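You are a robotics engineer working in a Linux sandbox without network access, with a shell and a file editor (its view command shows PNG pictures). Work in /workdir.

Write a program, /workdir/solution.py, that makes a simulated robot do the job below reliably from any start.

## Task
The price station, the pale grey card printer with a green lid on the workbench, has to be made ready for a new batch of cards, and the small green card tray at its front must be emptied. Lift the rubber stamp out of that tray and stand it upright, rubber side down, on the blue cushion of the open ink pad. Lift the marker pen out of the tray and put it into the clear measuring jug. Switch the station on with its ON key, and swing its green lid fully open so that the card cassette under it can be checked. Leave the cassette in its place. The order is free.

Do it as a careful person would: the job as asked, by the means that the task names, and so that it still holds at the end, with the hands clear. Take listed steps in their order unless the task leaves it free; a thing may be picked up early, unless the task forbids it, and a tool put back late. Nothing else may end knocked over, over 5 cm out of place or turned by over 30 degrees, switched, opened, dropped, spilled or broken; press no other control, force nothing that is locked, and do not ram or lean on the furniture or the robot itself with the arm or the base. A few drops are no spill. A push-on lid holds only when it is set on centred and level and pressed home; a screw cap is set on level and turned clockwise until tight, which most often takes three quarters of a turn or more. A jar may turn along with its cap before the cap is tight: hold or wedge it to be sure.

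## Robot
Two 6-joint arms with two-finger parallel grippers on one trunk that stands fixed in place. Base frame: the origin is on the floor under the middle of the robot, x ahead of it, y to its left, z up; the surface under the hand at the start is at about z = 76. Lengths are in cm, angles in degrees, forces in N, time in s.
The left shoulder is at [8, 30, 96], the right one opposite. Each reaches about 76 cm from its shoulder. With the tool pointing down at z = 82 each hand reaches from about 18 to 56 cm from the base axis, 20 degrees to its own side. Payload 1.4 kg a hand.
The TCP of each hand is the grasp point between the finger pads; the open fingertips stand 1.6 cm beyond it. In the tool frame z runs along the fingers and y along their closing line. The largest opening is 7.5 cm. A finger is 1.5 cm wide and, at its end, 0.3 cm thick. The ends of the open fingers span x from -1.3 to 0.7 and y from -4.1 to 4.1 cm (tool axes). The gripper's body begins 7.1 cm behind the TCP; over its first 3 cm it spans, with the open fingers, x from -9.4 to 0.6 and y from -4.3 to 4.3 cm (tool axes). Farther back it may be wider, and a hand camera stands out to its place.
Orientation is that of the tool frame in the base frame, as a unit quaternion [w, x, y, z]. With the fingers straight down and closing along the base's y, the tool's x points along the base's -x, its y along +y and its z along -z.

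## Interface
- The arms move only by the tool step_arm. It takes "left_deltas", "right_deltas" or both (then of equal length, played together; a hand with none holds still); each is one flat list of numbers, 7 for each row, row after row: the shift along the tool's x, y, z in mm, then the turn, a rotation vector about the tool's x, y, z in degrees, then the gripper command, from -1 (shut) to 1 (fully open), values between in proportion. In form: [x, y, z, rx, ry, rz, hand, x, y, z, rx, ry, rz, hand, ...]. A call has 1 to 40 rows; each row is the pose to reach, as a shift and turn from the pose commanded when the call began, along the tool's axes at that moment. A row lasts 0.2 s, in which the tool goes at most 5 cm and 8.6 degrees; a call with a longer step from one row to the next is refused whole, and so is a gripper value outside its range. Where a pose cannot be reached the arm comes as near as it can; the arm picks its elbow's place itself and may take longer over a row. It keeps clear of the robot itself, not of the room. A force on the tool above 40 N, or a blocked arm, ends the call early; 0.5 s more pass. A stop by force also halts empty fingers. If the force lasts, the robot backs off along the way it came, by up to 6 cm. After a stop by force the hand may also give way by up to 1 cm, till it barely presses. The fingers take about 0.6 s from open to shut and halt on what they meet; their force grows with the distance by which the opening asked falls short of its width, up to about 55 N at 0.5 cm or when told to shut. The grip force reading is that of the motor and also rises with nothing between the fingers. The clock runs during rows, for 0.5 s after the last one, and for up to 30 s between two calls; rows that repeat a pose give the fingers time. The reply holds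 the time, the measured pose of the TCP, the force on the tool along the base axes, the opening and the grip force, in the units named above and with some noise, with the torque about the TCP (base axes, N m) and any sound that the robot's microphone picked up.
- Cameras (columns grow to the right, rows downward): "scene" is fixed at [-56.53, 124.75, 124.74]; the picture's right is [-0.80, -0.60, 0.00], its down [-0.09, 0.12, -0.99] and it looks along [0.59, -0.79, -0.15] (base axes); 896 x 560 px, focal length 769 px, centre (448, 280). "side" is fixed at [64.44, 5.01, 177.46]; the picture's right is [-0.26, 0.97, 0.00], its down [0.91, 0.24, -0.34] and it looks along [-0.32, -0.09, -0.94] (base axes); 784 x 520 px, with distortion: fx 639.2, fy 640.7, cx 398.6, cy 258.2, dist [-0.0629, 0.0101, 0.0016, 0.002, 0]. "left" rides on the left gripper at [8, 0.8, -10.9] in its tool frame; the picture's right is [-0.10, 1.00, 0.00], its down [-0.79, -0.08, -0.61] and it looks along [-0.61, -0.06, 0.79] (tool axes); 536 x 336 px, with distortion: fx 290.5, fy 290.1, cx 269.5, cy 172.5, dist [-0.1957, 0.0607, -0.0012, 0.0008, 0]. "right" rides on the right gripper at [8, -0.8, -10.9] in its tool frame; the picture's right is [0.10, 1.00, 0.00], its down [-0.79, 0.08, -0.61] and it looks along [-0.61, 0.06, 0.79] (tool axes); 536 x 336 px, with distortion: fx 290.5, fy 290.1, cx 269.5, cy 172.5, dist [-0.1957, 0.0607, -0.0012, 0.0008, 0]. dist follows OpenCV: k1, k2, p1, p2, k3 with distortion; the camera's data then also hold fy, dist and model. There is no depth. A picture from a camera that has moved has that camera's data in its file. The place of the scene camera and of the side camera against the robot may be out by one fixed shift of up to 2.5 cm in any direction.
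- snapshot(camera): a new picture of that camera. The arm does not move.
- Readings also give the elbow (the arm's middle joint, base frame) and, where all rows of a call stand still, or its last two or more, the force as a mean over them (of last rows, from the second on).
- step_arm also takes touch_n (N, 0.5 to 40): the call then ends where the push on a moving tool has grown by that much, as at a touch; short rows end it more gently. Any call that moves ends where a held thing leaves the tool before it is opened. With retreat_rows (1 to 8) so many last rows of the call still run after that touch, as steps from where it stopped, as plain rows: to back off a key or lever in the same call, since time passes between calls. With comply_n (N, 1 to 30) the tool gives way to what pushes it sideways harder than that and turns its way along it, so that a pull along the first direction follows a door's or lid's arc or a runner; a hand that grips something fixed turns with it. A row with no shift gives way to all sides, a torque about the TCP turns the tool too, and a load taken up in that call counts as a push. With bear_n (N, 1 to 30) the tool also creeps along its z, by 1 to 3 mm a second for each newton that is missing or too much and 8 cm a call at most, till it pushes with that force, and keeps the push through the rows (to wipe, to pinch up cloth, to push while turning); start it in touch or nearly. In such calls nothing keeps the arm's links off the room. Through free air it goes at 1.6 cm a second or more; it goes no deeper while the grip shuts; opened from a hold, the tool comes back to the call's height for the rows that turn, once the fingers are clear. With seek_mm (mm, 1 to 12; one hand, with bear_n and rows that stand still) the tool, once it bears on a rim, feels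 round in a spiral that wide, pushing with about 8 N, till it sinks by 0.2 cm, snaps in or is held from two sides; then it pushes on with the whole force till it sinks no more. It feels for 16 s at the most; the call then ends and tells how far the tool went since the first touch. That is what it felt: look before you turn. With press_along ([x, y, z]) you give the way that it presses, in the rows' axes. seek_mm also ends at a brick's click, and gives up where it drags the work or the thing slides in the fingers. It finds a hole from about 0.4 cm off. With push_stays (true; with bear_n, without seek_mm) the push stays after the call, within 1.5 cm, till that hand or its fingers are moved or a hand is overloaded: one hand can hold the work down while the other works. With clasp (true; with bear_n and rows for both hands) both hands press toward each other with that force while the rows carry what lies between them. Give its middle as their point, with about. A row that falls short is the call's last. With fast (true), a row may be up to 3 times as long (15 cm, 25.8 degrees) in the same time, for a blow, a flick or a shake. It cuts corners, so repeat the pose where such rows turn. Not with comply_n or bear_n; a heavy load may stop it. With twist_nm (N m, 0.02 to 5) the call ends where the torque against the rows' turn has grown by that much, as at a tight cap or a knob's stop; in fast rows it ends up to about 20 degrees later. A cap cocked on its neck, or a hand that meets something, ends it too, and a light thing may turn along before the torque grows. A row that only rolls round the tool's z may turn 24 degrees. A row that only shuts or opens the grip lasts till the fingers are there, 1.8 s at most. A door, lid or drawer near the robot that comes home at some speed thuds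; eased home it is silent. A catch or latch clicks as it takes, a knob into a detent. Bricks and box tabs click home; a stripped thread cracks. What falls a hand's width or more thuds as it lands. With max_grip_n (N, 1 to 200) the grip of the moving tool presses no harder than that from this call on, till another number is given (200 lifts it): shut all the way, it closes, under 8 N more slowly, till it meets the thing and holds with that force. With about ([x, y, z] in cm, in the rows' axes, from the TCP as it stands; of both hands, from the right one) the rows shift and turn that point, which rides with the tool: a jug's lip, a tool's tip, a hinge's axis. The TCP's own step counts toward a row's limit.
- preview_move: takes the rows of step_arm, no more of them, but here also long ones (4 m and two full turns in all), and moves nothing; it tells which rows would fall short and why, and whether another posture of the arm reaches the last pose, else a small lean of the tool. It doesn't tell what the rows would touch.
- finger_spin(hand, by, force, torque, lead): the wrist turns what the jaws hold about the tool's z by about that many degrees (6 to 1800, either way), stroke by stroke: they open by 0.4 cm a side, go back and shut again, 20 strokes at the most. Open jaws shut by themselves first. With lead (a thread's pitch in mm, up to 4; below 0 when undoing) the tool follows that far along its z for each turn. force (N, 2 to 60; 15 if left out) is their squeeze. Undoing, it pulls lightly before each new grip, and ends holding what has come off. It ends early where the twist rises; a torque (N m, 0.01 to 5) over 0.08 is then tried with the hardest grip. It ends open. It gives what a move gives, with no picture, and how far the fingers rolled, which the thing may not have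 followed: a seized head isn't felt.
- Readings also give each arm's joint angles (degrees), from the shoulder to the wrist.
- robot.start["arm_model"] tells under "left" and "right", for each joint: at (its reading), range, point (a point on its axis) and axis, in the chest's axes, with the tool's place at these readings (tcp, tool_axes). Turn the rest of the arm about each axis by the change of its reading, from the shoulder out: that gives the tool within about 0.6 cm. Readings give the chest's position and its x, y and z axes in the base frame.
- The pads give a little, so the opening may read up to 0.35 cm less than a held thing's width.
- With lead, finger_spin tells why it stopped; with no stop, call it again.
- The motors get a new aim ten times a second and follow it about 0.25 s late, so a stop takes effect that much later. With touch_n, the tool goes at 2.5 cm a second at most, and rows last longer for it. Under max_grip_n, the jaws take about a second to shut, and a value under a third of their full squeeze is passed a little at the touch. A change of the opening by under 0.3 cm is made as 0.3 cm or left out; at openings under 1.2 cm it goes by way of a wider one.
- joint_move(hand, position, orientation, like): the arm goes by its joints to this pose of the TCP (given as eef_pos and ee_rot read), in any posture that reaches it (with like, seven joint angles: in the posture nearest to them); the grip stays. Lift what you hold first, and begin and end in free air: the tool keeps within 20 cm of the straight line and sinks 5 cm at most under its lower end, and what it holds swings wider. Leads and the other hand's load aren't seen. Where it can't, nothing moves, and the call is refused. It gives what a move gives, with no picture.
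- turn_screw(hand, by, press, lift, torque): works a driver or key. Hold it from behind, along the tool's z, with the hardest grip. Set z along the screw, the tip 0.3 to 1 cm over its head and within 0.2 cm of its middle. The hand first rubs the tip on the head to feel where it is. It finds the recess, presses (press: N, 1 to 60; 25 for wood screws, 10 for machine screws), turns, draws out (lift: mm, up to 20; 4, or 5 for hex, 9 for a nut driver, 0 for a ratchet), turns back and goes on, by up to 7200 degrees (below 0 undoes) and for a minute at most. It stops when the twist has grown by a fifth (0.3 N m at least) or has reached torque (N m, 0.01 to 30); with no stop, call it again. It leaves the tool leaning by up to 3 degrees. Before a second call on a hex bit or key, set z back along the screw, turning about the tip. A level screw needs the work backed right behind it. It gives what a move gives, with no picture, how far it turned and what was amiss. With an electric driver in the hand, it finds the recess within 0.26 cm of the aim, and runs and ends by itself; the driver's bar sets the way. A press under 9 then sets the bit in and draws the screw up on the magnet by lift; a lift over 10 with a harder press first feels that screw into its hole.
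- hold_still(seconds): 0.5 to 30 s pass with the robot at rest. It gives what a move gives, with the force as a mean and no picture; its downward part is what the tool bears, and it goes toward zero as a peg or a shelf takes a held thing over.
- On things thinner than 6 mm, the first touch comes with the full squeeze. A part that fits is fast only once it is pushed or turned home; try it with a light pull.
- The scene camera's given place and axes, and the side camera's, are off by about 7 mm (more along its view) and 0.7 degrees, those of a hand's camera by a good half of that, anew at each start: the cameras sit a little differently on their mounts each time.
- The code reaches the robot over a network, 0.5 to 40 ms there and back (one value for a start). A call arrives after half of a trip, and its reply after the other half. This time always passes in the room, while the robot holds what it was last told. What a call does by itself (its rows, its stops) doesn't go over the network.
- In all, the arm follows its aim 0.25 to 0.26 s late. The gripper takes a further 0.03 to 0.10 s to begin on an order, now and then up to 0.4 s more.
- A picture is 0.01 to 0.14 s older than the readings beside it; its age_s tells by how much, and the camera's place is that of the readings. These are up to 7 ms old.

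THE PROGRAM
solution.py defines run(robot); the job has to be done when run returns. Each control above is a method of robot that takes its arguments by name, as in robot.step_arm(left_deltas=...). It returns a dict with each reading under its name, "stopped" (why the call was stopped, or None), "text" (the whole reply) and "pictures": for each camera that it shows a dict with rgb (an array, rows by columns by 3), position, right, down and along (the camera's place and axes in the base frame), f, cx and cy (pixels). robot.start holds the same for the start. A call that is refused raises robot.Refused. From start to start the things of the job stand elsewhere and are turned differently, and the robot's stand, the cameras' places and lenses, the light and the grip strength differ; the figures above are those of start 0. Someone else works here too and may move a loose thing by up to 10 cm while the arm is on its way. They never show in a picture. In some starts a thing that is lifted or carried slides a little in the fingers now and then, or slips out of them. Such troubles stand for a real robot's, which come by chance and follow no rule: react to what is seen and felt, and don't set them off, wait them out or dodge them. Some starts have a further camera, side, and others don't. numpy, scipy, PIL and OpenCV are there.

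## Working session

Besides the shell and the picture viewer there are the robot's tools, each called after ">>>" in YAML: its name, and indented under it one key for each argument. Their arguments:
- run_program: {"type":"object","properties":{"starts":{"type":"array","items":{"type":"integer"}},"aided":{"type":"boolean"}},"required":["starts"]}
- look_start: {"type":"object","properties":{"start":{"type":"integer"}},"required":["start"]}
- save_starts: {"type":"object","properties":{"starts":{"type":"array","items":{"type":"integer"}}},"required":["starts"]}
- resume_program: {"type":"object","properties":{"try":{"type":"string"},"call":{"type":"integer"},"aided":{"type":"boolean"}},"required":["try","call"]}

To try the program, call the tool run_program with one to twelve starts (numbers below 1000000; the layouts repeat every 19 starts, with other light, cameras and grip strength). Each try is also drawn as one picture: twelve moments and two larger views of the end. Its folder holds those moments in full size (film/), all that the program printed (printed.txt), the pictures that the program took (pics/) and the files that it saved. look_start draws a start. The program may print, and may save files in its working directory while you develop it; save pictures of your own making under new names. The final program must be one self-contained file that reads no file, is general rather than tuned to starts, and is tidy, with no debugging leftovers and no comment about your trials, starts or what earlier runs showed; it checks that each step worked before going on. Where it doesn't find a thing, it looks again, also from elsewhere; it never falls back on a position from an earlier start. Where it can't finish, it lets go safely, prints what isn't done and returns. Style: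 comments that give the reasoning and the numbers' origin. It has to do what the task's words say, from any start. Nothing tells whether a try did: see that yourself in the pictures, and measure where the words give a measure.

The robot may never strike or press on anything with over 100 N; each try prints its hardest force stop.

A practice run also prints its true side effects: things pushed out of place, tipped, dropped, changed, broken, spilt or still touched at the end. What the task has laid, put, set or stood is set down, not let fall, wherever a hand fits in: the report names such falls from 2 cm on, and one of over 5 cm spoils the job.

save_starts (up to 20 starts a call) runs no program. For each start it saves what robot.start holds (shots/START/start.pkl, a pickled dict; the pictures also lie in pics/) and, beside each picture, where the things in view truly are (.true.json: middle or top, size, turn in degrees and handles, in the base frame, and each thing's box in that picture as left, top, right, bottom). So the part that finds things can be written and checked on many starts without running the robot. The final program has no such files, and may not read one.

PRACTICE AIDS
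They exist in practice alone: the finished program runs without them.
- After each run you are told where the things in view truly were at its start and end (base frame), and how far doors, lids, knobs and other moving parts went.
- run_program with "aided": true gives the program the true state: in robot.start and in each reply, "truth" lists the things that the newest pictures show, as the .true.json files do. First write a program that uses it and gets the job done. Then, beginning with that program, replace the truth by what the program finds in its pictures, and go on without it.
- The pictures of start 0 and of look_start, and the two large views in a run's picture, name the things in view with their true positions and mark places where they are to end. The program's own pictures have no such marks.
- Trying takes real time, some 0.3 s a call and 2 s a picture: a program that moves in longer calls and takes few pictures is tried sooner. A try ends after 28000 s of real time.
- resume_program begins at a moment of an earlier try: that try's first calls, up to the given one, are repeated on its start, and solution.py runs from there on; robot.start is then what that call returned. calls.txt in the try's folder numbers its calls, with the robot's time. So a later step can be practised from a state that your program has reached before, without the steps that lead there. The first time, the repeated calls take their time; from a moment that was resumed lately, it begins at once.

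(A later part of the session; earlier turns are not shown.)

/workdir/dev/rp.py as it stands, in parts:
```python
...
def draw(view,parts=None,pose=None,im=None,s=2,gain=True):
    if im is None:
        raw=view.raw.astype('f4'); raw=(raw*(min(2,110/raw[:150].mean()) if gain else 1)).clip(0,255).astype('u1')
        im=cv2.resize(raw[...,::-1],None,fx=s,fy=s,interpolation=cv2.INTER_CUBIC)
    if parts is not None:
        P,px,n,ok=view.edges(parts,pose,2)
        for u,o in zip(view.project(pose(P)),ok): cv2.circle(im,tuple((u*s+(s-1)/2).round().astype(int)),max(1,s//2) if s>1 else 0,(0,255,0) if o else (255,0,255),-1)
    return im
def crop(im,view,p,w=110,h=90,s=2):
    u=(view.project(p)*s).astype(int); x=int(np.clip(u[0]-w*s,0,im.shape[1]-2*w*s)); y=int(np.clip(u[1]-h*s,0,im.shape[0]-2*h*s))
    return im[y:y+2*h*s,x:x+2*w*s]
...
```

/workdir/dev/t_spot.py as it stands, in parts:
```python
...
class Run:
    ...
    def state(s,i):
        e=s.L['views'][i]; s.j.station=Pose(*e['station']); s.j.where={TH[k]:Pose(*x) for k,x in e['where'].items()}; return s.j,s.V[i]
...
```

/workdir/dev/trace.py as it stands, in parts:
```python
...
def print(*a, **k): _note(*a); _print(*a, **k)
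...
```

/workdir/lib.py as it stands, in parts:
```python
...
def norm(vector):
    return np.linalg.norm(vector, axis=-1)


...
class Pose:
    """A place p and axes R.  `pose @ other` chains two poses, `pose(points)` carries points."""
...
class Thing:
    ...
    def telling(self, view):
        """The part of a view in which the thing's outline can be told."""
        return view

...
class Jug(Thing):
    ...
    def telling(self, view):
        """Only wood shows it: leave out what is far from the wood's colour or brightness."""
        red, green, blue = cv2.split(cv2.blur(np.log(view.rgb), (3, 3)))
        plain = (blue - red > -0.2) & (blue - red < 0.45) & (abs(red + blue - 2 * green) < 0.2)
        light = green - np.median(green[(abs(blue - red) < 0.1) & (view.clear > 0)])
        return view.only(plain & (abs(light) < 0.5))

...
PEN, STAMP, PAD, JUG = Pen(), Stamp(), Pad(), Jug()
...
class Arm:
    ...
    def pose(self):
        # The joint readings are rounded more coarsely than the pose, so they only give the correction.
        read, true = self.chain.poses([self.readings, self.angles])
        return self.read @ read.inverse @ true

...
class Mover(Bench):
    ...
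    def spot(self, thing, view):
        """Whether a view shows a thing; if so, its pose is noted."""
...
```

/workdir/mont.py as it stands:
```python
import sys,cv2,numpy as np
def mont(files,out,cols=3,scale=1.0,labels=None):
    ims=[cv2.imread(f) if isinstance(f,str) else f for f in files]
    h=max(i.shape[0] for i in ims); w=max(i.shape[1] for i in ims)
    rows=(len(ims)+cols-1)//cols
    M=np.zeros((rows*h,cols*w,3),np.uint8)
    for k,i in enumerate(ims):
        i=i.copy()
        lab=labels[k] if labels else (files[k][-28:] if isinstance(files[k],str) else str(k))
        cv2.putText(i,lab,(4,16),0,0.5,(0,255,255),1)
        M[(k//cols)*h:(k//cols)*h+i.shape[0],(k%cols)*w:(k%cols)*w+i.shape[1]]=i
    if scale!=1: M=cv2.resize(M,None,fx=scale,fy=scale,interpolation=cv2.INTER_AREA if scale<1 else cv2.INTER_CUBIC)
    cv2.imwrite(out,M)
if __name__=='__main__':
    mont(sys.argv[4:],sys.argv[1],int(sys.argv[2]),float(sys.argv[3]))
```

```bash
cd /workdir; cat src/60_steps.py; cat dev/t_s2.py dev/t_spot.py
```

```text
# --------------------------------------------------------------------------------------------------
# The job
# --------------------------------------------------------------------------------------------------
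class Job(Mover):

    def __init__(self, robot):
        super().__init__(robot)
        self.presses = 0

    def stamp_goals(self):
        """On the cushion's middle and along it; a turn of 10 degrees still leaves 1 cm on either side."""
        finals = [(self.where[PAD] @ Pose(R=rot(Z, flip + yaw)), abs(yaw) / 100) for flip in (0, 180) for yaw in (-10, 0, 10)]
        return [Goal(final.moved(3 * Z), final, cost) for final, cost in finals]

    def pen_goals(self):
        """Either end on the jug's floor, leaning away from the hand so that it sinks against the far wall."""
        jug, goals = self.where[JUG].p, []
        for heading, upper, (slant, gap, cost) in itertools.product(
                range(-75, 91, 15), (1, -1), [(20, 0, 0), (12, 0, 0.05), (4, 0, 0.1), (-5, 1, 0.4), (-12, 2, 0.55)]):
            def standing(slant, foot):
                R = rot(Z, heading) @ rot(Y, slant - 90) @ rot(Z, 90 - 90 * upper)
                return Pose.pinned(-upper * PEN.end * X, jug + rot(Z, heading) @ foot, R)

            # The foot is set back so that the hand, 11.5 cm up the pen, is 1.5 cm past the jug's axis.
            back = np.clip(1.5 - 11.5 * np.sin(np.radians(slant)), -2.4, 2.4)
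            final = standing(slant, (back, 0, JUG.floor + PEN.radius * np.sin(np.radians(abs(slant))) + gap))
            goals.append(Goal(standing(slant - 15, (0, 0, JUG.height + 2.5)), final, cost))
        return goals

    # ---------------------------------------------------------------------------------- the station
    @property
    def operator(self):
        """The arm that works the station."""
        return self.nearer_arm(self.station.p)

    def note_station(self, view):
        """Take the station's pose from a close view, which cancels what is left of the arm's errors."""
        parts = FRONT if self.lid_angle else STATION
        seen = fit([view], parts, self.station, (0.7, 0.7, 0.7, 1, 1, 1.5), pivot=self.station @ DECK)
        pose = seen.pose if seen.share > 0.7 else self.sight_station(self.operator, view)
        if pose is None:
            raise Mishap("the price station does not look as it did")
        self.station = Pose(pose(DECK.p) - DECK.p, rot(Z, pose.yaw))

    def easiest(self, ways):
        """The first of some ways (tool poses in the station's frame) with room in the joints and round the hand."""
        things = [obstacle for thing, pose in self.where.items() for obstacle in thing.obstacles(pose)]

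        def ease(way):
            chain, tools = self.operator.chain, [self.station @ tool for tool in way]
            clouds = chain.cloud(tools, hand_points(4.5))
            joints, room = chain.solve(tools)[1].min(), clearance(clouds, things, TABLE).min()
            return min(joints / 30, room / 2, 1) - 0.5 * self.near_handle(clouds).max()
        return max(ways, key=ease)

    def over_key(self):
        """Bring the shut fingers over the ON key; gives their pose on it, in the station's frame."""
        keys = [Pose.pinned(fingertip(tilt), ON_KEY, pointing(tilt, yaw)) for tilt in (25, 35, 45) for yaw in (10, 25, -10)]
        key, over = self.easiest([(key, key.moved(3 * Z)) for key in keys])
        self.make_way(self.operator)
        self.travel(self.operator, self.station @ over)
        if not self.operator.emptied:
            self.operator.set_opening(0)
        return key

    def switched_on(self):
        """The dark display shows bright cyan letters when the station is on."""
        self.over_key()
        view = self.view(self.operator)
        self.note_station(view)
        screen = self.station(SCREEN)
        red, _, blue = view.colours(view.project(screen))[view.shows(screen)].T
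        return ((blue > 4 * np.median(blue)) & (blue > 1.5 * red)).mean() > 0.02

    def press_key(self):
        """The key toggles, and a bounce counts twice.  So touch it gently, then press and let go briskly."""
        arm, key = self.operator, self.station @ self.over_key()
        force = min(9 + 3 * (self.presses // 2), 18)  # the arm counts as blocked from about 20 N on
        self.presses += 1
        arm.settle(key.moved(2.5 * Z), within=0.3)
        touching, clear = arm.chain.solve([key, key.moved(3 * Z)])[0]
        pressing = touching + arm.strained(-force * Z) - arm.angles
        arm.follow(arm.sweep([touching], 0.3, arm.angles)[1:] + [pressing, pressing, touching, clear], pace=3)

    def lid_is_open(self):
        """Fit the lid's outline about its hinge; that is good to about 2 degrees."""
        for view in self.views_of(self.station((5, 0, 15)), [(30, 25, 0), (28, 20, -45)]):
            self.note_station(view)
            hinge = self.station @ Pose(HINGE)
            seen = best(fit([view], LID, self.station @ lid(angle), (0.2, 0.2, 0.2, 0.3, 6, 0.3), pivot=hinge)
                        for angle in range(0, 97, 8))
            if seen.share > 0.55:
                return turn_of(self.station.R.T @ seen.pose.R)[1] > LID_STOP - 4
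        return False

    def raise_lid(self):
        """Prise the lid off its catch by opening the fingers under its tab, then push it round to its stop.

        A pull that frees the catch would drag the station along; the fingers' force stays within it.
        """
        def way(R):
            """The shut fingertips before the labels, just over them, and then under the lid as it swings."""
            places = [(-1.5, 0, 15), (0, 0, 13.6), *(lid(angle)(LID_INSIDE) for angle in np.linspace(17, LID_STOP, 10))]
            return [Pose.pinned(TIPS, np.array(place), R) for place in places]

        def advance(x, most):
            """Straight ahead, until the fingertips are so far along the station."""
            arm.slide(arm.pose.moved(min(x - station.inverse(arm.pose(TIPS))[0], most) * station.R @ X), pace=0.5)

        arm = self.operator
        before, over_deck, *swing = self.easiest([way(pointing(tilt, yaw, roll))
                                                  for tilt in (70, 62) for yaw in (0, 10, -10) for roll in (90, -90)])
        self.make_way(arm)
        arm.set_opening(0)
        self.travel(arm, self.station @ before)
        self.note_station(self.view(arm))
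        station, self.lid_angle = self.station, LID_STOP
        try:
            arm.settle(station @ over_deck, within=0.25)
            arm.slide(station @ over_deck.moved(-1.8 * Z), pace=0.5)  # aiming under the deck keeps them down on it
            advance(2.4, 3)  # under the tab, and short of the lid's rim
            upward = arm.pose.R[:, 1] * np.sign(arm.pose.R[2, 1])
            for opening in (1.5, 3, 4.5):  # the hand rises by half of that, so the lower finger stays on the deck
                arm.grip = 2 * opening / FULL_OPENING - 1
                arm.follow(arm.chain.solve([arm.pose.moved(0.75 * upward)])[0], max_grip_n=200)
            if arm.opening < 3:
                raise Mishap("the lid's catch did not give")
            arm.slide(arm.pose.moved(0.8 * Z))  # stop bearing down, or the shut fingers would sink behind the rim
            arm.set_opening(0)  # the lid stays at about 28 degrees, held by its hinge's friction
            arm.settle(station @ swing[0], within=0.3)
            arm.follow(arm.chain.solve([station @ tool for tool in swing[1:]])[0])
            # The soft arm trails by the hinge's drag, which these steps take up.  At the stop each adds
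            # under 1 N: far from the 10 N at which the station slides.
            for _ in range(5):
                advance(lid(LID_STOP + 3)(LID_INSIDE)[0], 1.5)
        finally:
            arm.slide(arm.pose.moved(-9 * station.R @ X))

    # ---------------------------------------------------------------------------------- the whole
    def achieve(self, done, act, tries):
        """Act until a look shows that a step is done."""
        for left in range(tries, -1, -1):
            try:
                self.free_hands()
                if done():
                    return
                if left:
                    act()
            except Mishap as trouble:
                print(f"Looking again: {trouble}.")
        raise Unfinished(f"{tries} tries did not bring it about")

    def work(self):
        """Do the steps, and give those that are not done, each with its reason."""
        pen = ("put the pen into the jug", lambda: self.arrived(PEN, JUG), lambda: self.carry(PEN, JUG, self.pen_goals), 8)
        stamp = ("stand the stamp on the ink pad", lambda: self.arrived(STAMP, PAD), lambda: self.carry(STAMP, PAD, self.stamp_goals), 8)
        key = ("switch the station on", self.switched_on, self.press_key, 10)
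        cover = ("open the lid", self.lid_is_open, self.raise_lid, 4)
        self.calibrate()
        self.hints = {PEN: self.station(TRAY), STAMP: self.station(TRAY)}
        for thing in (STAMP, PAD):  # they are in the way of the pen
            with contextlib.suppress(Unfinished):
                self.find(thing)
        undone = {}
        # The key comes before the lid, which hides the display.  The loose things get a second look at the end.
        for name, *step in (pen, stamp, key, cover, pen, stamp):
            try:
                self.achieve(*step)
                undone.pop(name, None)
            except Unfinished as reason:
                undone[name] = reason
        return undone

    def leave(self):
        """Set down what is still held, and draw both hands back."""
        with contextlib.suppress(Unfinished):
            self.achieve(lambda: True, None, 2)
        for arm in self.arms:
            with contextlib.suppress(Mishap):
                self.park(arm)


def run(robot):
    job = Job(robot)
    try:
        undone = job.work()
    except (Mishap, Unfinished, robot.Refused) as reason:
        undone = {"do the job": reason}
    job.leave()
    for name, reason in undone.items():
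        print(f"Not done: could not {name}, because {reason}.")
    if not undone:
        print("Done: the pen is in the jug, the stamp is on the ink pad, the station is on and its lid is open.")
from t_spot import *
ims=[];lab=[]
for a in sys.argv[1:]:
    d,n,ids,*fl=a.split(':'); R=Run(d); t=dict(pen=PEN,stamp=STAMP,pad=PAD,jug=JUG)[n]; fallen=bool(fl)
    for i in map(int,ids.split(',')):
        j,v=R.state(i); v=t.telling(v); g=list(t.guesses(v,j.ground,fallen))
        f=search(v,t.parts,g,LOOSE if fallen else t.slack,t.spread)
        if t in j.where: f.append(fit([v],t.parts,j.where[t],t.slack))
        f.sort(key=lambda f:-f.share**2*f.length)
        print(d,i,'blobs',[b.round().tolist() for b in v.blobs(t.colour)][:4] if t is not JUG else '',len(g),' | '.join('%.2f/%.0f %s d%.0f'%(x.share,x.length,x.pose.p.round(1),norm(x.pose.p-v.camera.p)) for x in f[:3]))
        im=draw(v,t.parts if f else None,f[0].pose if f else None,s=2); im[cv2.resize(v.clear,None,fx=2,fy=2,interpolation=0)==0]//=2
        ims.append(cv2.resize(im,None,fx=.75,fy=.75,interpolation=cv2.INTER_AREA)); lab.append(f'{d[4:]} {i}')
mont(ims,'/workdir/v/a.png',2,1,labels=lab)
from rp import *
import re
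TH={t.name:t for t in (PEN,STAMP,PAD,JUG)}
def spots(d):
    """(thing, view index, result) of each spot call in a run"""
    for l in open(f'/workdir/runs/{d}/trace.txt'):
        m=re.match(r'\d+ spot (.*) v(\d+) (True|False)',l)
        if m: yield TH[m[1]],int(m[2]),m[3]=='True'
class Run:
    def __init__(s,d):
        s.d=d; s.b,s.V=load(d); s.L=pickle.load(open(f'/workdir/runs/{d}/log.pkl','rb'))
        r=Fake(); r.start=s.L['start']; s.j=Job(r)
    def state(s,i):
        e=s.L['views'][i]; s.j.station=Pose(*e['station']); s.j.where={TH[k]:Pose(*x) for k,x in e['where'].items()}; return s.j,s.V[i]
    def fits(s,t,i):
        j,v=s.state(i); v=t.telling(v); f=t.search(v,j.ground)
        if t in j.where: f.append(fit(v,t.parts,j.where[t],t.slack))
        if t is PEN and JUG in j.where: f+=search(v,PEN.parts,JUG.pens(j.where[JUG]),(1,1,.5,8,8,8))
        return v,sorted(f,key=lambda f:-f.share**2*f.length)
if __name__=='__main__':
    ims=[];lab=[]
    for a in sys.argv[1:]:
        d,n,ids=a.split(':'); R=Run(d); t=dict(pen=PEN,stamp=STAMP,pad=PAD,jug=JUG)[n]
        for i in map(int,ids.split(',')):
            v,f=R.fits(t,i); print(d,i,' | '.join('%.2f/%.0f %s'%(x.share,x.length,x.pose.p.round(1)) for x in f[:3]))
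            if f:
                im=draw(v,t.parts,f[0].pose,s=2); im[cv2.resize(v.clear,None,fx=2,fy=2,interpolation=0)==0]//=2
                ims.append(crop(im,v,f[0].pose(t.spot),120,100)); lab.append(f'{d[4:]} {i}')
    mont(ims,'/workdir/v/a.png',3,1,labels=lab)
```

```bash
cd /workdir/dev; grep -n "" ../runs/026_start5/trace.txt | sed -n 1,400p | cut -c1-170 | grep -E "spot|Mishap|Looking|find|arrived" | head -120; cat rp.py; cat t_v.py
```

```text
2:35 spot rubber stamp v6 True 54.8 -18.1 78.2 3.1 0.6
3:39 spot ink pad v7 False False
4:43 spot ink pad v8 True 30.2 13.4 77.6 108.1 0.5
5:46 spot marker pen v9 True 51.5 -12.6 79.2 2.8 0.1
6:46 spot measuring jug v9 True 56.5 15.0 76.1 0.0 0.1
7:46 arrived marker pen False -5.0 -27.6 3.1
9:63 spot marker pen v13 True 51.5 -12.6 79.3 2.7 0.6
13:79 spot marker pen v15 True 43.2 -14.7 76.5 71.8 0.1
14:79 spot measuring jug v15 False False
15:83 spot measuring jug v16 True 56.0 15.2 76.1 0.0 0.3
16:83 arrived marker pen False -12.8 -29.9 0.6
18:87 spot marker pen v17 True 42.2 -14.5 76.4 71.3 0.3
20:99 spot measuring jug v18 False False
21:102 spot measuring jug v19 True 54.7 20.3 76.2 0.0 0.4
23:109 spot measuring jug v21 False False
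24:112 spot measuring jug v22 True 54.7 20.1 76.2 0.0 0.4
27:126 spot marker pen v24 True 53.2 19.4 82.4 -118.2 57.4
28:126 spot measuring jug v24 True 53.8 19.9 76.2 0.0 0.5
29:126 arrived marker pen True -0.6 -0.4 6.2
30:130 spot rubber stamp v25 True 54.9 -17.9 78.1 3.2 0.7
31:130 spot ink pad v25 False False
32:134 spot ink pad v26 False False
33:137 spot ink pad v27 False False
34:140 spot ink pad v28 False False
35:144 spot ink pad v29 True 30.2 13.3 77.7 108.1 0.7
36:144 arrived rubber stamp False -37.4 -13.7 0.9
38:Looking again: the right arm does not get where it should.
39:151 spot rubber stamp v30 True 54.9 -18.1 78.1 3.1 0.7
40:151 spot ink pad v30 False False
41:155 spot ink pad v31 False False
42:158 spot ink pad v32 False False
43:161 spot ink pad v33 False False
44:165 spot ink pad v34 True 30.2 13.3 77.7 107.9 0.8
45:165 arrived rubber stamp False -37.5 -13.8 0.9
47:169 spot rubber stamp v35 True 55.1 -18.4 78.3 2.4 0.5
49:176 spot ink pad v36 False False
50:179 spot ink pad v37 True 31.2 13.5 77.9 108.0 1.0
53:196 spot rubber stamp v39 False False
54:199 spot rubber stamp v40 True 29.5 14.6 76.8 104.3 1.7
55:199 spot ink pad v40 False False
56:202 spot ink pad v41 False False
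57:205 spot ink pad v42 False False
58:208 spot ink pad v43 False False
59:212 spot ink pad v44 True 30.2 13.2 77.9 108.2 1.0
60:212 arrived rubber stamp True 1.4 0.2 -1.1
73:266 spot marker pen v51 False False
74:269 spot marker pen v52 False False
75:272 spot marker pen v53 False False
76:276 spot marker pen v54 False False
77:280 spot marker pen v55 False False
78:283 spot marker pen v56 False False
79:286 spot marker pen v57 False False
80:290 spot marker pen v58 False False
81:294 spot marker pen v59 False False
82:298 spot marker pen v60 False False
83:302 spot marker pen v61 False False
84:305 spot marker pen v62 False False
85:309 spot marker pen v63 False False
86:312 spot marker pen v64 False False
87:316 spot rubber stamp v65 True 29.2 14.8 75.9 103.7 2.4
88:316 spot ink pad v65 False False
89:319 spot ink pad v66 False False
90:322 spot ink pad v67 False False
91:325 spot ink pad v68 False False
92:329 spot ink pad v69 True 30.2 13.2 77.8 108.4 1.0
93:329 arrived rubber stamp True 1.8 0.4 -1.9
import sys; sys.path.insert(0,'/workdir')
from lib import *
import lib,pickle,glob,time
from mont import mont
np.set_printoptions(precision=2,suppress=True,linewidth=170)
class Fake: pass
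def load(d,final=False):
    """views of a run; final: use the last calibration for all"""
    L=pickle.load(open(f'/workdir/runs/{d}/log.pkl','rb')); r=Fake(); r.start=L['start']; b=Bench(r); V=[]
    b.station=Pose(*L['station']) if L['station'] else None
    for e in L['views']:
        a=b.left if e['hand']=='left' else b.right
        a.note(e['reply']); a.errors=L['errors'][e['hand']] if final else e['errors']; a.mount_error=e['mount']; a.bench=e['bench']
        rgb=cv2.imdecode(e['png'],1); v=a.view_of({**e['picture'],'rgb':rgb}); v.raw=rgb; v.hand=e['hand']; v.tool=a.pose; v.truth=e['truth']; v.call=e['call']; v.opening=a.opening; v.reply=e['reply']; V.append(v)
    return b,V
def truth_pose(b,T,name):
    K=np.r_[np.array(T['price station lid']['centre'][:2])-[6.8,0],76]; M=b.station@Pose(-K)
    if name=='pad': t=T['pad']; return M@Pose.level(*t['top'],t['yaw'])
    if name=='jug': t=T['measuring jug']; return M@Pose(np.r_[t['centre'][:2],76]-1.35*rot(Z,t['yaw'])@X,rot(Z,t['yaw']))
    if name=='pen': t=T['marker pen']; return M@Pose.level(*t['centre'],t['yaw'])
    if name=='stamp': t=T['rubber stamp']; return M@Pose.level(*t['centre'][:2],t['foot_top_z'][0],t['yaw'])
def draw(view,parts=None,pose=None,im=None,s=2,gain=True):
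    if im is None:
        raw=view.raw.astype('f4'); raw=(raw*(min(2,110/raw[:150].mean()) if gain else 1)).clip(0,255).astype('u1')
        im=cv2.resize(raw[...,::-1],None,fx=s,fy=s,interpolation=cv2.INTER_CUBIC)
    if parts is not None:
        P,px,n,ok=view.edges(parts,pose,2)
        for u,o in zip(view.project(pose(P)),ok): cv2.circle(im,tuple((u*s+(s-1)/2).round().astype(int)),max(1,s//2) if s>1 else 0,(0,255,0) if o else (255,0,255),-1)
    return im
def crop(im,view,p,w=110,h=90,s=2):
    u=(view.project(p)*s).astype(int); x=int(np.clip(u[0]-w*s,0,im.shape[1]-2*w*s)); y=int(np.clip(u[1]-h*s,0,im.shape[0]-2*h*s))
    return im[y:y+2*h*s,x:x+2*w*s]
if __name__=='__main__':
    b,V=load(sys.argv[1]); ids=list(map(int,sys.argv[2:])) or range(len(V))
    mont([draw(V[i],s=1) for i in ids],'/workdir/v/a.png',3 if len(ids)<=12 else 4,1 if len(ids)<=12 else .75,labels=[f'{i} {V[i].hand} c{V[i].call}' for i in ids])
from rp import *
ims=[];lab=[]
for a in sys.argv[1:]:
    d,ids=a.split(':'); b,V=load(d)
    for i in ids.split(','): ims.append(draw(V[int(i)],s=1)); lab.append(f'{d[4:]} {i} {V[int(i)].hand} c{V[int(i)].call}')
mont(ims,'/workdir/v/a.png',3 if len(ims)<=12 else 4,1 if len(ims)<=12 else .75,labels=lab)
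```

```bash
cd /workdir/dev; python3 t_v.py 026_start5:51,52,53,54,57,58
```

```text
(no output)
```

View /workdir/v/a.png

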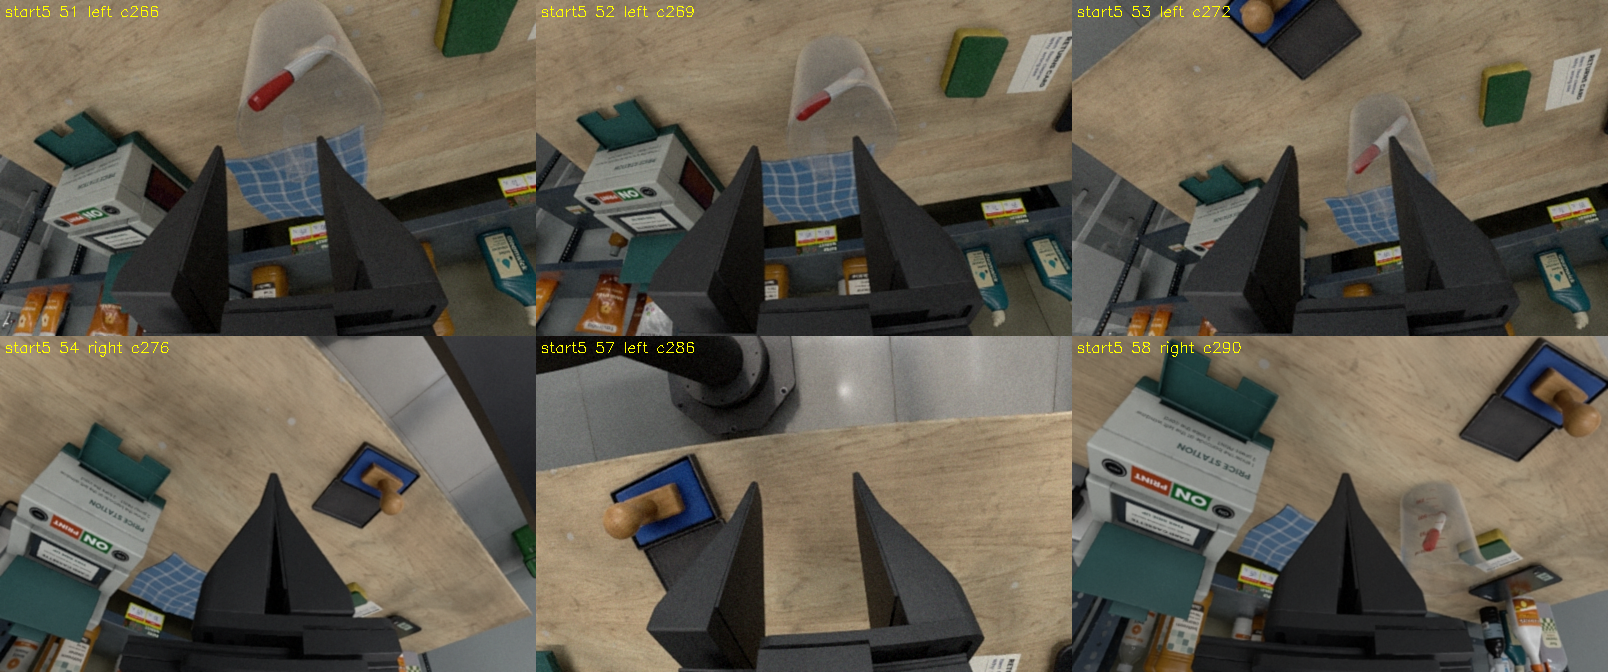

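```bash
cd /workdir/dev; cat > t_s3.py <<'EOF'
"""replay the real spot(): run:thing:ids[:f] -> v/a.png with the best fit drawn"""
from t_spot import *
import lib
ims=[];lab=[]
def allfits(j,t,v):
    got=[]; old=type(t).believes
    def b(s,seen,view): got.append(seen); return old(s,seen,view)
    type(t).believes=b
    try: ok=j.spot(t,v)
    finally: type(t).believes=old
    got.sort(key=lambda f:-f.share**2*f.length); return ok,got
if __name__=='__main__':
  for a in sys.argv[1:]:
    d,n,ids,*fl=a.split(':'); R=Run(d); t=dict(pen=PEN,stamp=STAMP,pad=PAD,jug=JUG)[n]
    for i in map(int,ids.split(',')):
        j,v=R.state(i); j.fallen={t} if fl else set(); was=j.where.get(t)
        ok,f=allfits(j,t,v); v=t.telling(v)
        print(d,i,v.hand,ok,'was',None if was is None else was.p.round(1),' | '.join('%.2f/%.0f %s d%.0f'%(x.share,x.length,x.pose.p.round(1),norm(x.pose.p-v.camera.p)) for x in f[:3]))
        im=draw(v,t.parts if f else None,f[0].pose if f else None,s=2); im[cv2.resize(v.clear,None,fx=2,fy=2,interpolation=0)==0]//=2
        ims.append(crop(im,v,(f[0].pose if f else was or Pose(v.camera((0,0,30))))(t.spot),130,100)); lab.append(f'{d[4:]} {i} {ok}')
  mont(ims,'/workdir/v/a.png',3,1,labels=lab)
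EOF
for s in 17 18; do grep -E "spot marker|arrived marker" ../runs/026_start$s/trace.txt | tr '\n' ';' | cut -c1-1500; echo; done
python3 t_s3.py 026_start5:pen:24,51,52 026_start17:pen:20,21,42 026_start18:pen:22,23,42
```

```text
46 spot marker pen v9 True 46.5 -3.8 79.2 0.6 0.1;46 arrived marker pen False 1.4 -17.9 3.2;63 spot marker pen v13 True 46.4 -3.7 79.3 0.1 0.2;85 spot marker pen v15 True 39.9 -2.4 76.2 89.5 0.7;85 arrived marker pen False -5.0 -16.8 0.2;90 spot marker pen v16 True 40.0 -2.5 76.8 89.8 0.7;122 spot marker pen v20 False False;125 spot marker pen v21 False False;128 spot marker pen v22 False False;132 spot marker pen v23 False False;136 spot marker pen v24 False False;139 spot marker pen v25 False False;142 spot marker pen v26 False False;146 spot marker pen v27 False False;150 spot marker pen v28 False False;154 spot marker pen v29 True 44.3 14.6 81.9 -119.5 48.2;154 arrived marker pen True -0.6 0.2 5.9;236 spot marker pen v42 False False;239 spot marker pen v43 True 46.6 16.8 82.8 67.2 55.3;239 arrived marker pen True 1.9 2.7 6.9;

46 spot marker pen v9 True 41.0 -14.1 79.2 -0.6 0.1;50 arrived marker pen False -11.0 -18.2 3.4;66 spot marker pen v14 True 40.9 -13.9 79.2 -0.6 0.4;85 spot marker pen v16 True 37.7 -5.7 76.6 17.5 0.1;89 arrived marker pen False -14.8 -9.9 0.7;93 spot marker pen v18 True 37.8 -6.2 77.0 17.0 0.2;120 spot marker pen v22 False False;123 spot marker pen v23 False False;126 spot marker pen v24 False False;130 spot marker pen v25 False False;134 spot marker pen v26 True 52.1 4.0 83.0 162.0 55.7;134 arrived marker pen True 0.2 -0.2 7.1;227 spot marker pen v42 False False;230 spot marker pen v43 False False;233 spot marker pen v44 False False;237 spot marker pen v45 False False;241 spot marker pen v46 True 52.0 4.1 83.0 160.6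 54.4;241 arrived marker pen True 0.1 -0.1 7.1;

026_start5 24 left True was [54.7 20.1 83.6] 0.83/30 [53.2 19.4 82.4] d29 | 0.82/29 [53.2 19.4 82.4] d29 | 0.78/27 [53.1 19.1 82.9] d29
026_start5 51 left False was [53.2 19.4 82.4] 0.65/21 [52.7 19.6 82.1] d29 | 0.59/20 [52.4 18.9 83. ] d28 | 0.58/19 [52.5 18.9 82.9] d28
026_start5 52 left False was [53.2 19.4 82.4] 0.58/18 [53.1 19.1 82.3] d36 | 0.55/20 [52.7 20.1 82.1] d36 | 0.55/20 [52.8 20.  82. ] d36
026_start17 20 left False was [44.2 14.2 83.2] 0.52/17 [44.2 14.7 81.4] d29 | 0.53/15 [45.4 16.  82.9] d28 | 0.50/16 [44.2 14.7 81.6] d29
026_start17 21 left False was [44.2 14.2 83.2] 0.56/21 [44.5 14.6 81.4] d32 | 0.52/20 [44.2 14.6 81.9] d31 | 0.52/20 [44.2 14.6 82. ] d31
026_start17 42 left False was [44.3 14.6 81.9] 0.56/15 [45.7 16.1 82.9] d29 | 0.55/14 [46.1 16.2 82.9] d29 | 0.53/14 [45.  15.9 83. ] d28
026_start18 22 left False was [52.6  4.8 83.3] 0.59/22 [53.3  4.  81.5] d31 | 0.56/21 [53.3  3.9 81.5] d32 | 0.56/21 [53.2  4.  81.7] d31
026_start18 23 left False was [52.6  4.8 83.3] 0.51/16 [53.4  4.  81.6] d34 | 0.44/15 [53.4  3.7 82.2] d34 | 0.45/14 [53.2  4.1 81.8] d34
026_start18 42 left False was [52.1  4.  83. ] 0.51/19 [53.4  4.1 81.6] d33 | 0.50/19 [53.4  4.1 81.6] d33 | 0.50/19 [53.4  4.1 81.6] d33
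```

View /workdir/v/a.png

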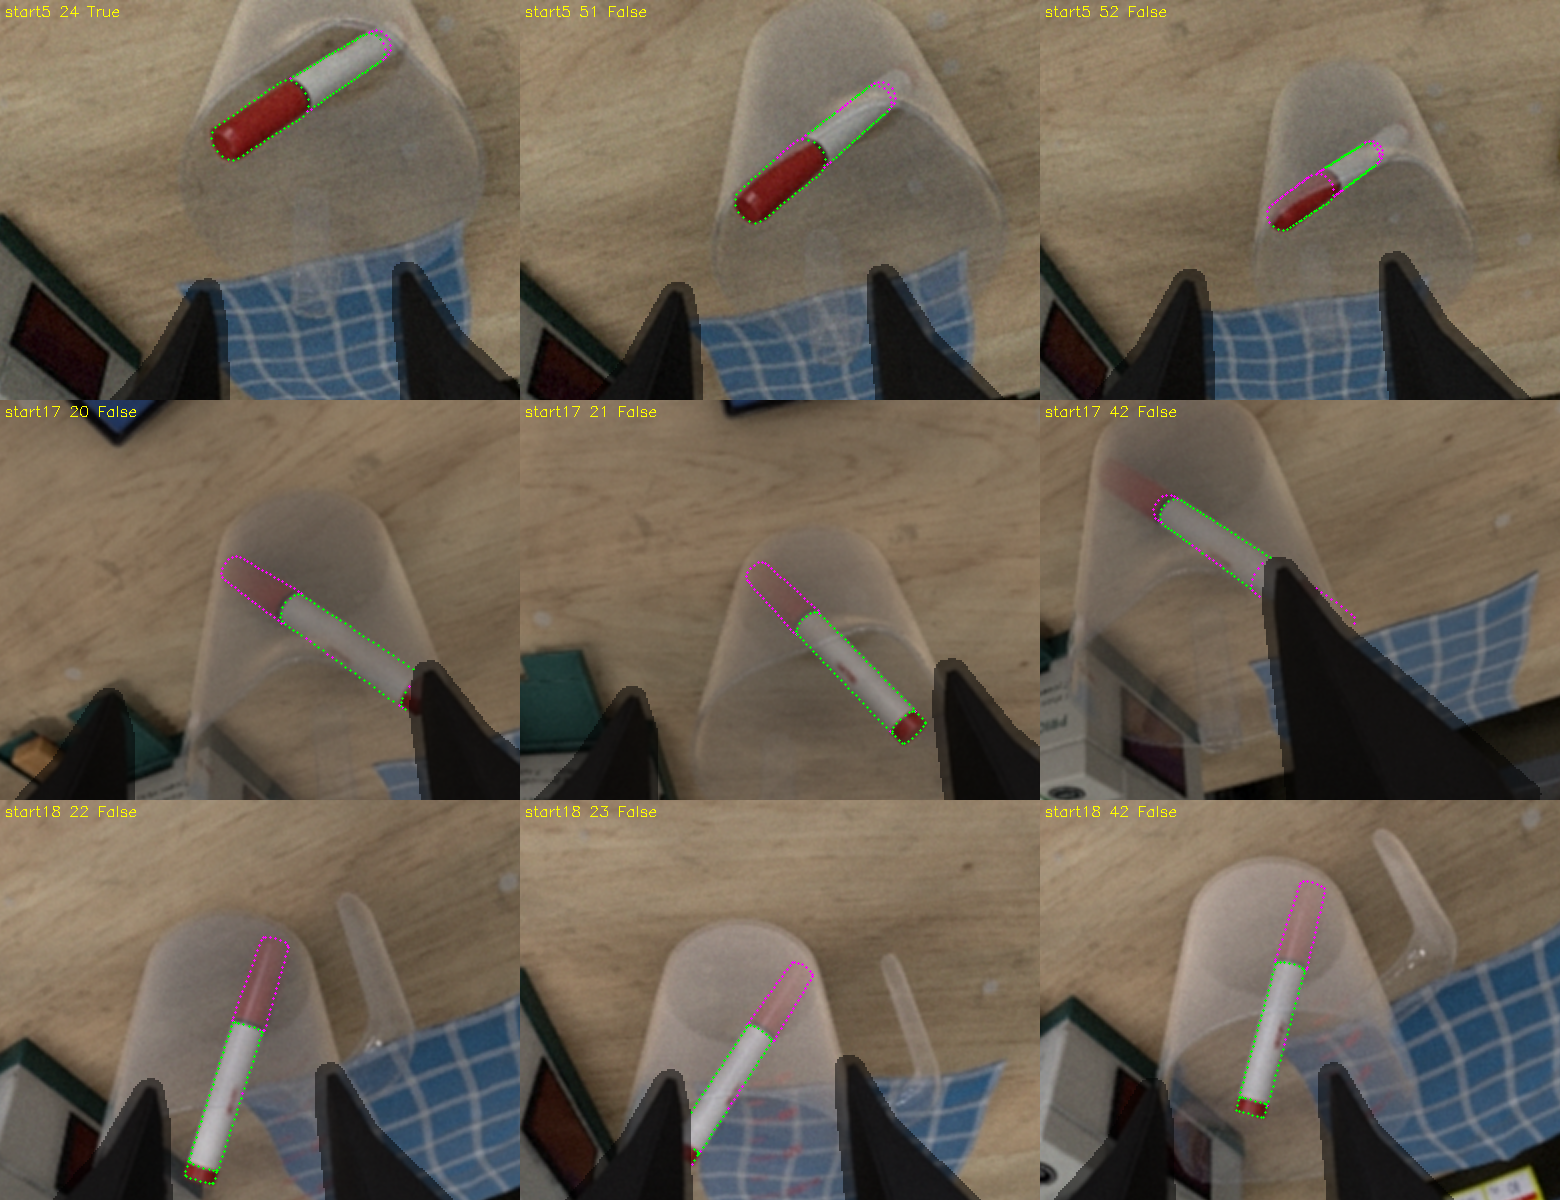

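```bash
cd /workdir/dev; for s in 12 16 17 18 8; do grep -E "spot (ink|rubber)|arrived rubber" ../runs/026_start$s/trace.txt | sed 's/rubber stamp/S/; s/ink pad/P/; s/False False/-/' | tr '\n' ';' | cut -c1-1500; echo; echo; done
python3 t_s3.py 026_start5:pad:25,26,36,40,41,65 026_start5:stamp:39,40,65
```

```text
35 spot S v6 True 48.8 -15.1 78.0 0.3 0.8;39 spot P v7 True 29.5 -1.7 77.4 140.6 0.1;119 spot S v21 True 48.9 -15.1 77.9 0.4 1.2;119 spot P v21 -;122 spot P v22 True 30.0 -0.9 77.6 141.2 0.3;122 arrived S False -23.6 -0.8 0.3;126 spot S v23 True 48.8 -15.4 78.1 -1.0 0.9;134 spot P v24 -;137 spot P v25 True 30.3 -1.6 77.6 140.7 0.4;152 spot S v27 True 30.9 -2.4 77.6 136.4 0.5;152 spot P v27 True 30.1 -1.0 77.7 141.2 0.5;152 arrived S True -1.5 0.5 -0.1;199 spot S v34 True 30.8 -2.4 77.5 136.4 0.7;199 spot P v34 True 30.0 -1.1 77.7 141.0 0.6;199 arrived S True -1.5 0.5 -0.2;


35 spot S v6 True 49.6 -14.8 78.2 0.3 0.8;39 spot P v7 True 35.5 22.7 77.5 -4.8 0.0;120 spot S v22 True 49.6 -14.7 78.1 1.0 1.1;120 spot P v22 -;124 spot P v23 True 35.6 22.7 77.2 -5.0 0.5;124 arrived S False 17.2 -36.1 1.2;129 spot S v24 True 49.5 -14.9 78.3 -0.5 0.9;140 spot P v25 -;143 spot P v26 True 35.1 22.6 78.1 -4.4 1.0;162 spot S v28 True 34.9 23.0 77.7 -4.4 0.5;162 spot P v28 True 35.5 22.8 77.3 175.1 0.3;162 arrived S True 0.7 -0.2 0.4;208 spot S v35 True 35.0 23.0 77.6 -4.2 0.5;208 spot P v35 True 35.6 22.8 77.3 175.0 0.5;208 arrived S True 0.6 -0.2 0.3;


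35 spot S v6 True 49.6 -9.3 78.1 1.5 1.2;39 spot P v7 -;43 spot P v8 True 27.3 12.7 77.7 8.4 0.5;157 spot S v30 True 49.6 -9.2 78.0 2.2 1.5;157 spot P v30 -;161 spot P v31 True 27.4 13.5 76.6 7.7 0.7;161 arrived S False 19.0 -25.4 1.8;166 spot S v32 True 49.3 -9.6 78.4 0.6 0.5;173 spot P v33 -;176 spot P v34 True 27.6 12.9 77.6 8.4 1.2;192 spot S v36 True 27.6 13.8 76.7 7.6 0.7;192 spot P v36 True 27.3 13.6 76.9 7.6 1.6;192 arrived S True 0.4 0.1 -0.1;242 spot S v44 True 27.8 13.6 76.3 7.8 0.6;242 spot P v44 True 27.3 13.5 76.6 7.6 1.6;242 arrived S True 0.6 -0.0 -0.3;


35 spot S v6 True 44.1 -19.7 78.0 0.4 0.6;39 spot P v7 -;43 spot P v8 True 22.2 20.6 77.5 26.7 0.5;138 spot S v27 True 44.1 -19.7 78.0 0.3 0.7;138 spot P v27 -;142 spot P v28 True 22.0 20.4 77.3 26.4 0.7;142 arrived S False 2.0 -45.8 1.3;147 spot S v29 True 44.0 -19.8 78.1 -0.5 0.3;154 spot P v30 -;157 spot P v31 True 22.3 20.9 77.7 26.4 1.1;175 spot S v33 -;178 spot S v34 -;181 spot S v35 -;185 spot S v36 True 22.4 20.9 77.3 35.1 0.3;185 spot P v36 True 22.2 20.5 77.6 26.2 1.1;185 arrived S True 0.3 0.2 -0.3;244 spot S v47 True 22.6 20.5 76.9 25.8 0.4;244 spot P v47 -;247 spot P v48 -;250 spot P v49 -;253 spot P v50 -;257 spot P v51 True 22.2 20.6 77.5 26.4 1.0;257 arrived S True 0.3 -0.2 -0.6;


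35 spot S v6 True 54.1 -14.2 78.0 1.2 0.8;39 spot P v7 True 32.1 20.0 77.4 44.3 0.0;143 spot S v24 True 54.1 -14.1 78.0 1.7 0.9;143 spot P v24 -;147 spot P v25 True 32.3 20.0 77.3 44.3 0.2;147 arrived S False -8.3 -39.6 0.7;152 spot S v26 True 54.1 -14.3 78.1 0.3 0.5;160 spot P v27 -;163 spot P v28 True 32.1 19.7 77.6 44.8 0.5;179 spot S v30 True 32.9 19.9 76.9 44.6 0.7;179 spot P v30 True 32.2 20.0 77.4 44.4 0.5;179 arrived S True 0.4 -0.6 -0.4;226 spot S v37 True 33.0 19.8 76.7 44.5 1.1;226 spot P v37 True 32.2 20.0 77.3 44.2 0.5;226 arrived S True 0.4 -0.7 -0.6;


026_start5 25 right False was [30.2 13.4 77.6] 0.07/0 [30.2 13.4 77.6] d44
026_start5 26 left False was [30.2 13.4 77.6] 0.49/15 [28.5 16.3 77.4] d24 | 0.46/15 [28.8 15.4 77.4] d24 | 0.46/15 [28.8 15.4 77.4] d24
026_start5 36 right True was [30.2 13.3 77.7] 0.79/19 [31.2 14.1 77.9] d21 | 0.63/15 [31.2 14.2 77.8] d21 | 0.57/12 [31.7 12.9 77.8] d21
026_start5 40 left False was [31.2 13.5 77.9] 0.50/16 [29.6 14.8 77.2] d36 | 0.50/16 [29.6 14.8 77.2] d36 | 0.49/16 [29.6 14.8 77.2] d36
026_start5 41 left False was [31.2 13.5 77.9] 0.42/12 [28.6 16.2 77.4] d24 | 0.42/12 [28.6 16.2 77.4] d24 | 0.34/10 [28.5 16.1 77.3] d24
026_start5 65 left False was [30.2 13.2 77.9] 0.39/13 [28.7 16.2 77.4] d26 | 0.39/13 [28.7 16.2 77.4] d26 | 0.27/9 [ 25.7 -32.6  77.4] d62
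026_start5 39 left False was [31.2 13.5 77.9] 0.64/16 [28.9 15.2 76.6] d27 | 0.64/16 [28.9 15.2 76.6] d27 | 0.63/16 [28.8 15.3 76.7] d27
026_start5 40 left True was [31.2 13.5 77.9] 0.78/19 [29.5 14.6 76.8] d36 | 0.78/19 [29.5 14.6 76.8] d36 | 0.78/19 [29.5 14.6 76.8] d36
026_start5 65 left True was [29.5 14.6 76.8] 0.90/22 [29.2 14.8 75.9] d28 | 0.63/17 [28.8 15.4 76.5] d27 | 0.58/16 [28.7 15.4 76.6] d27
```

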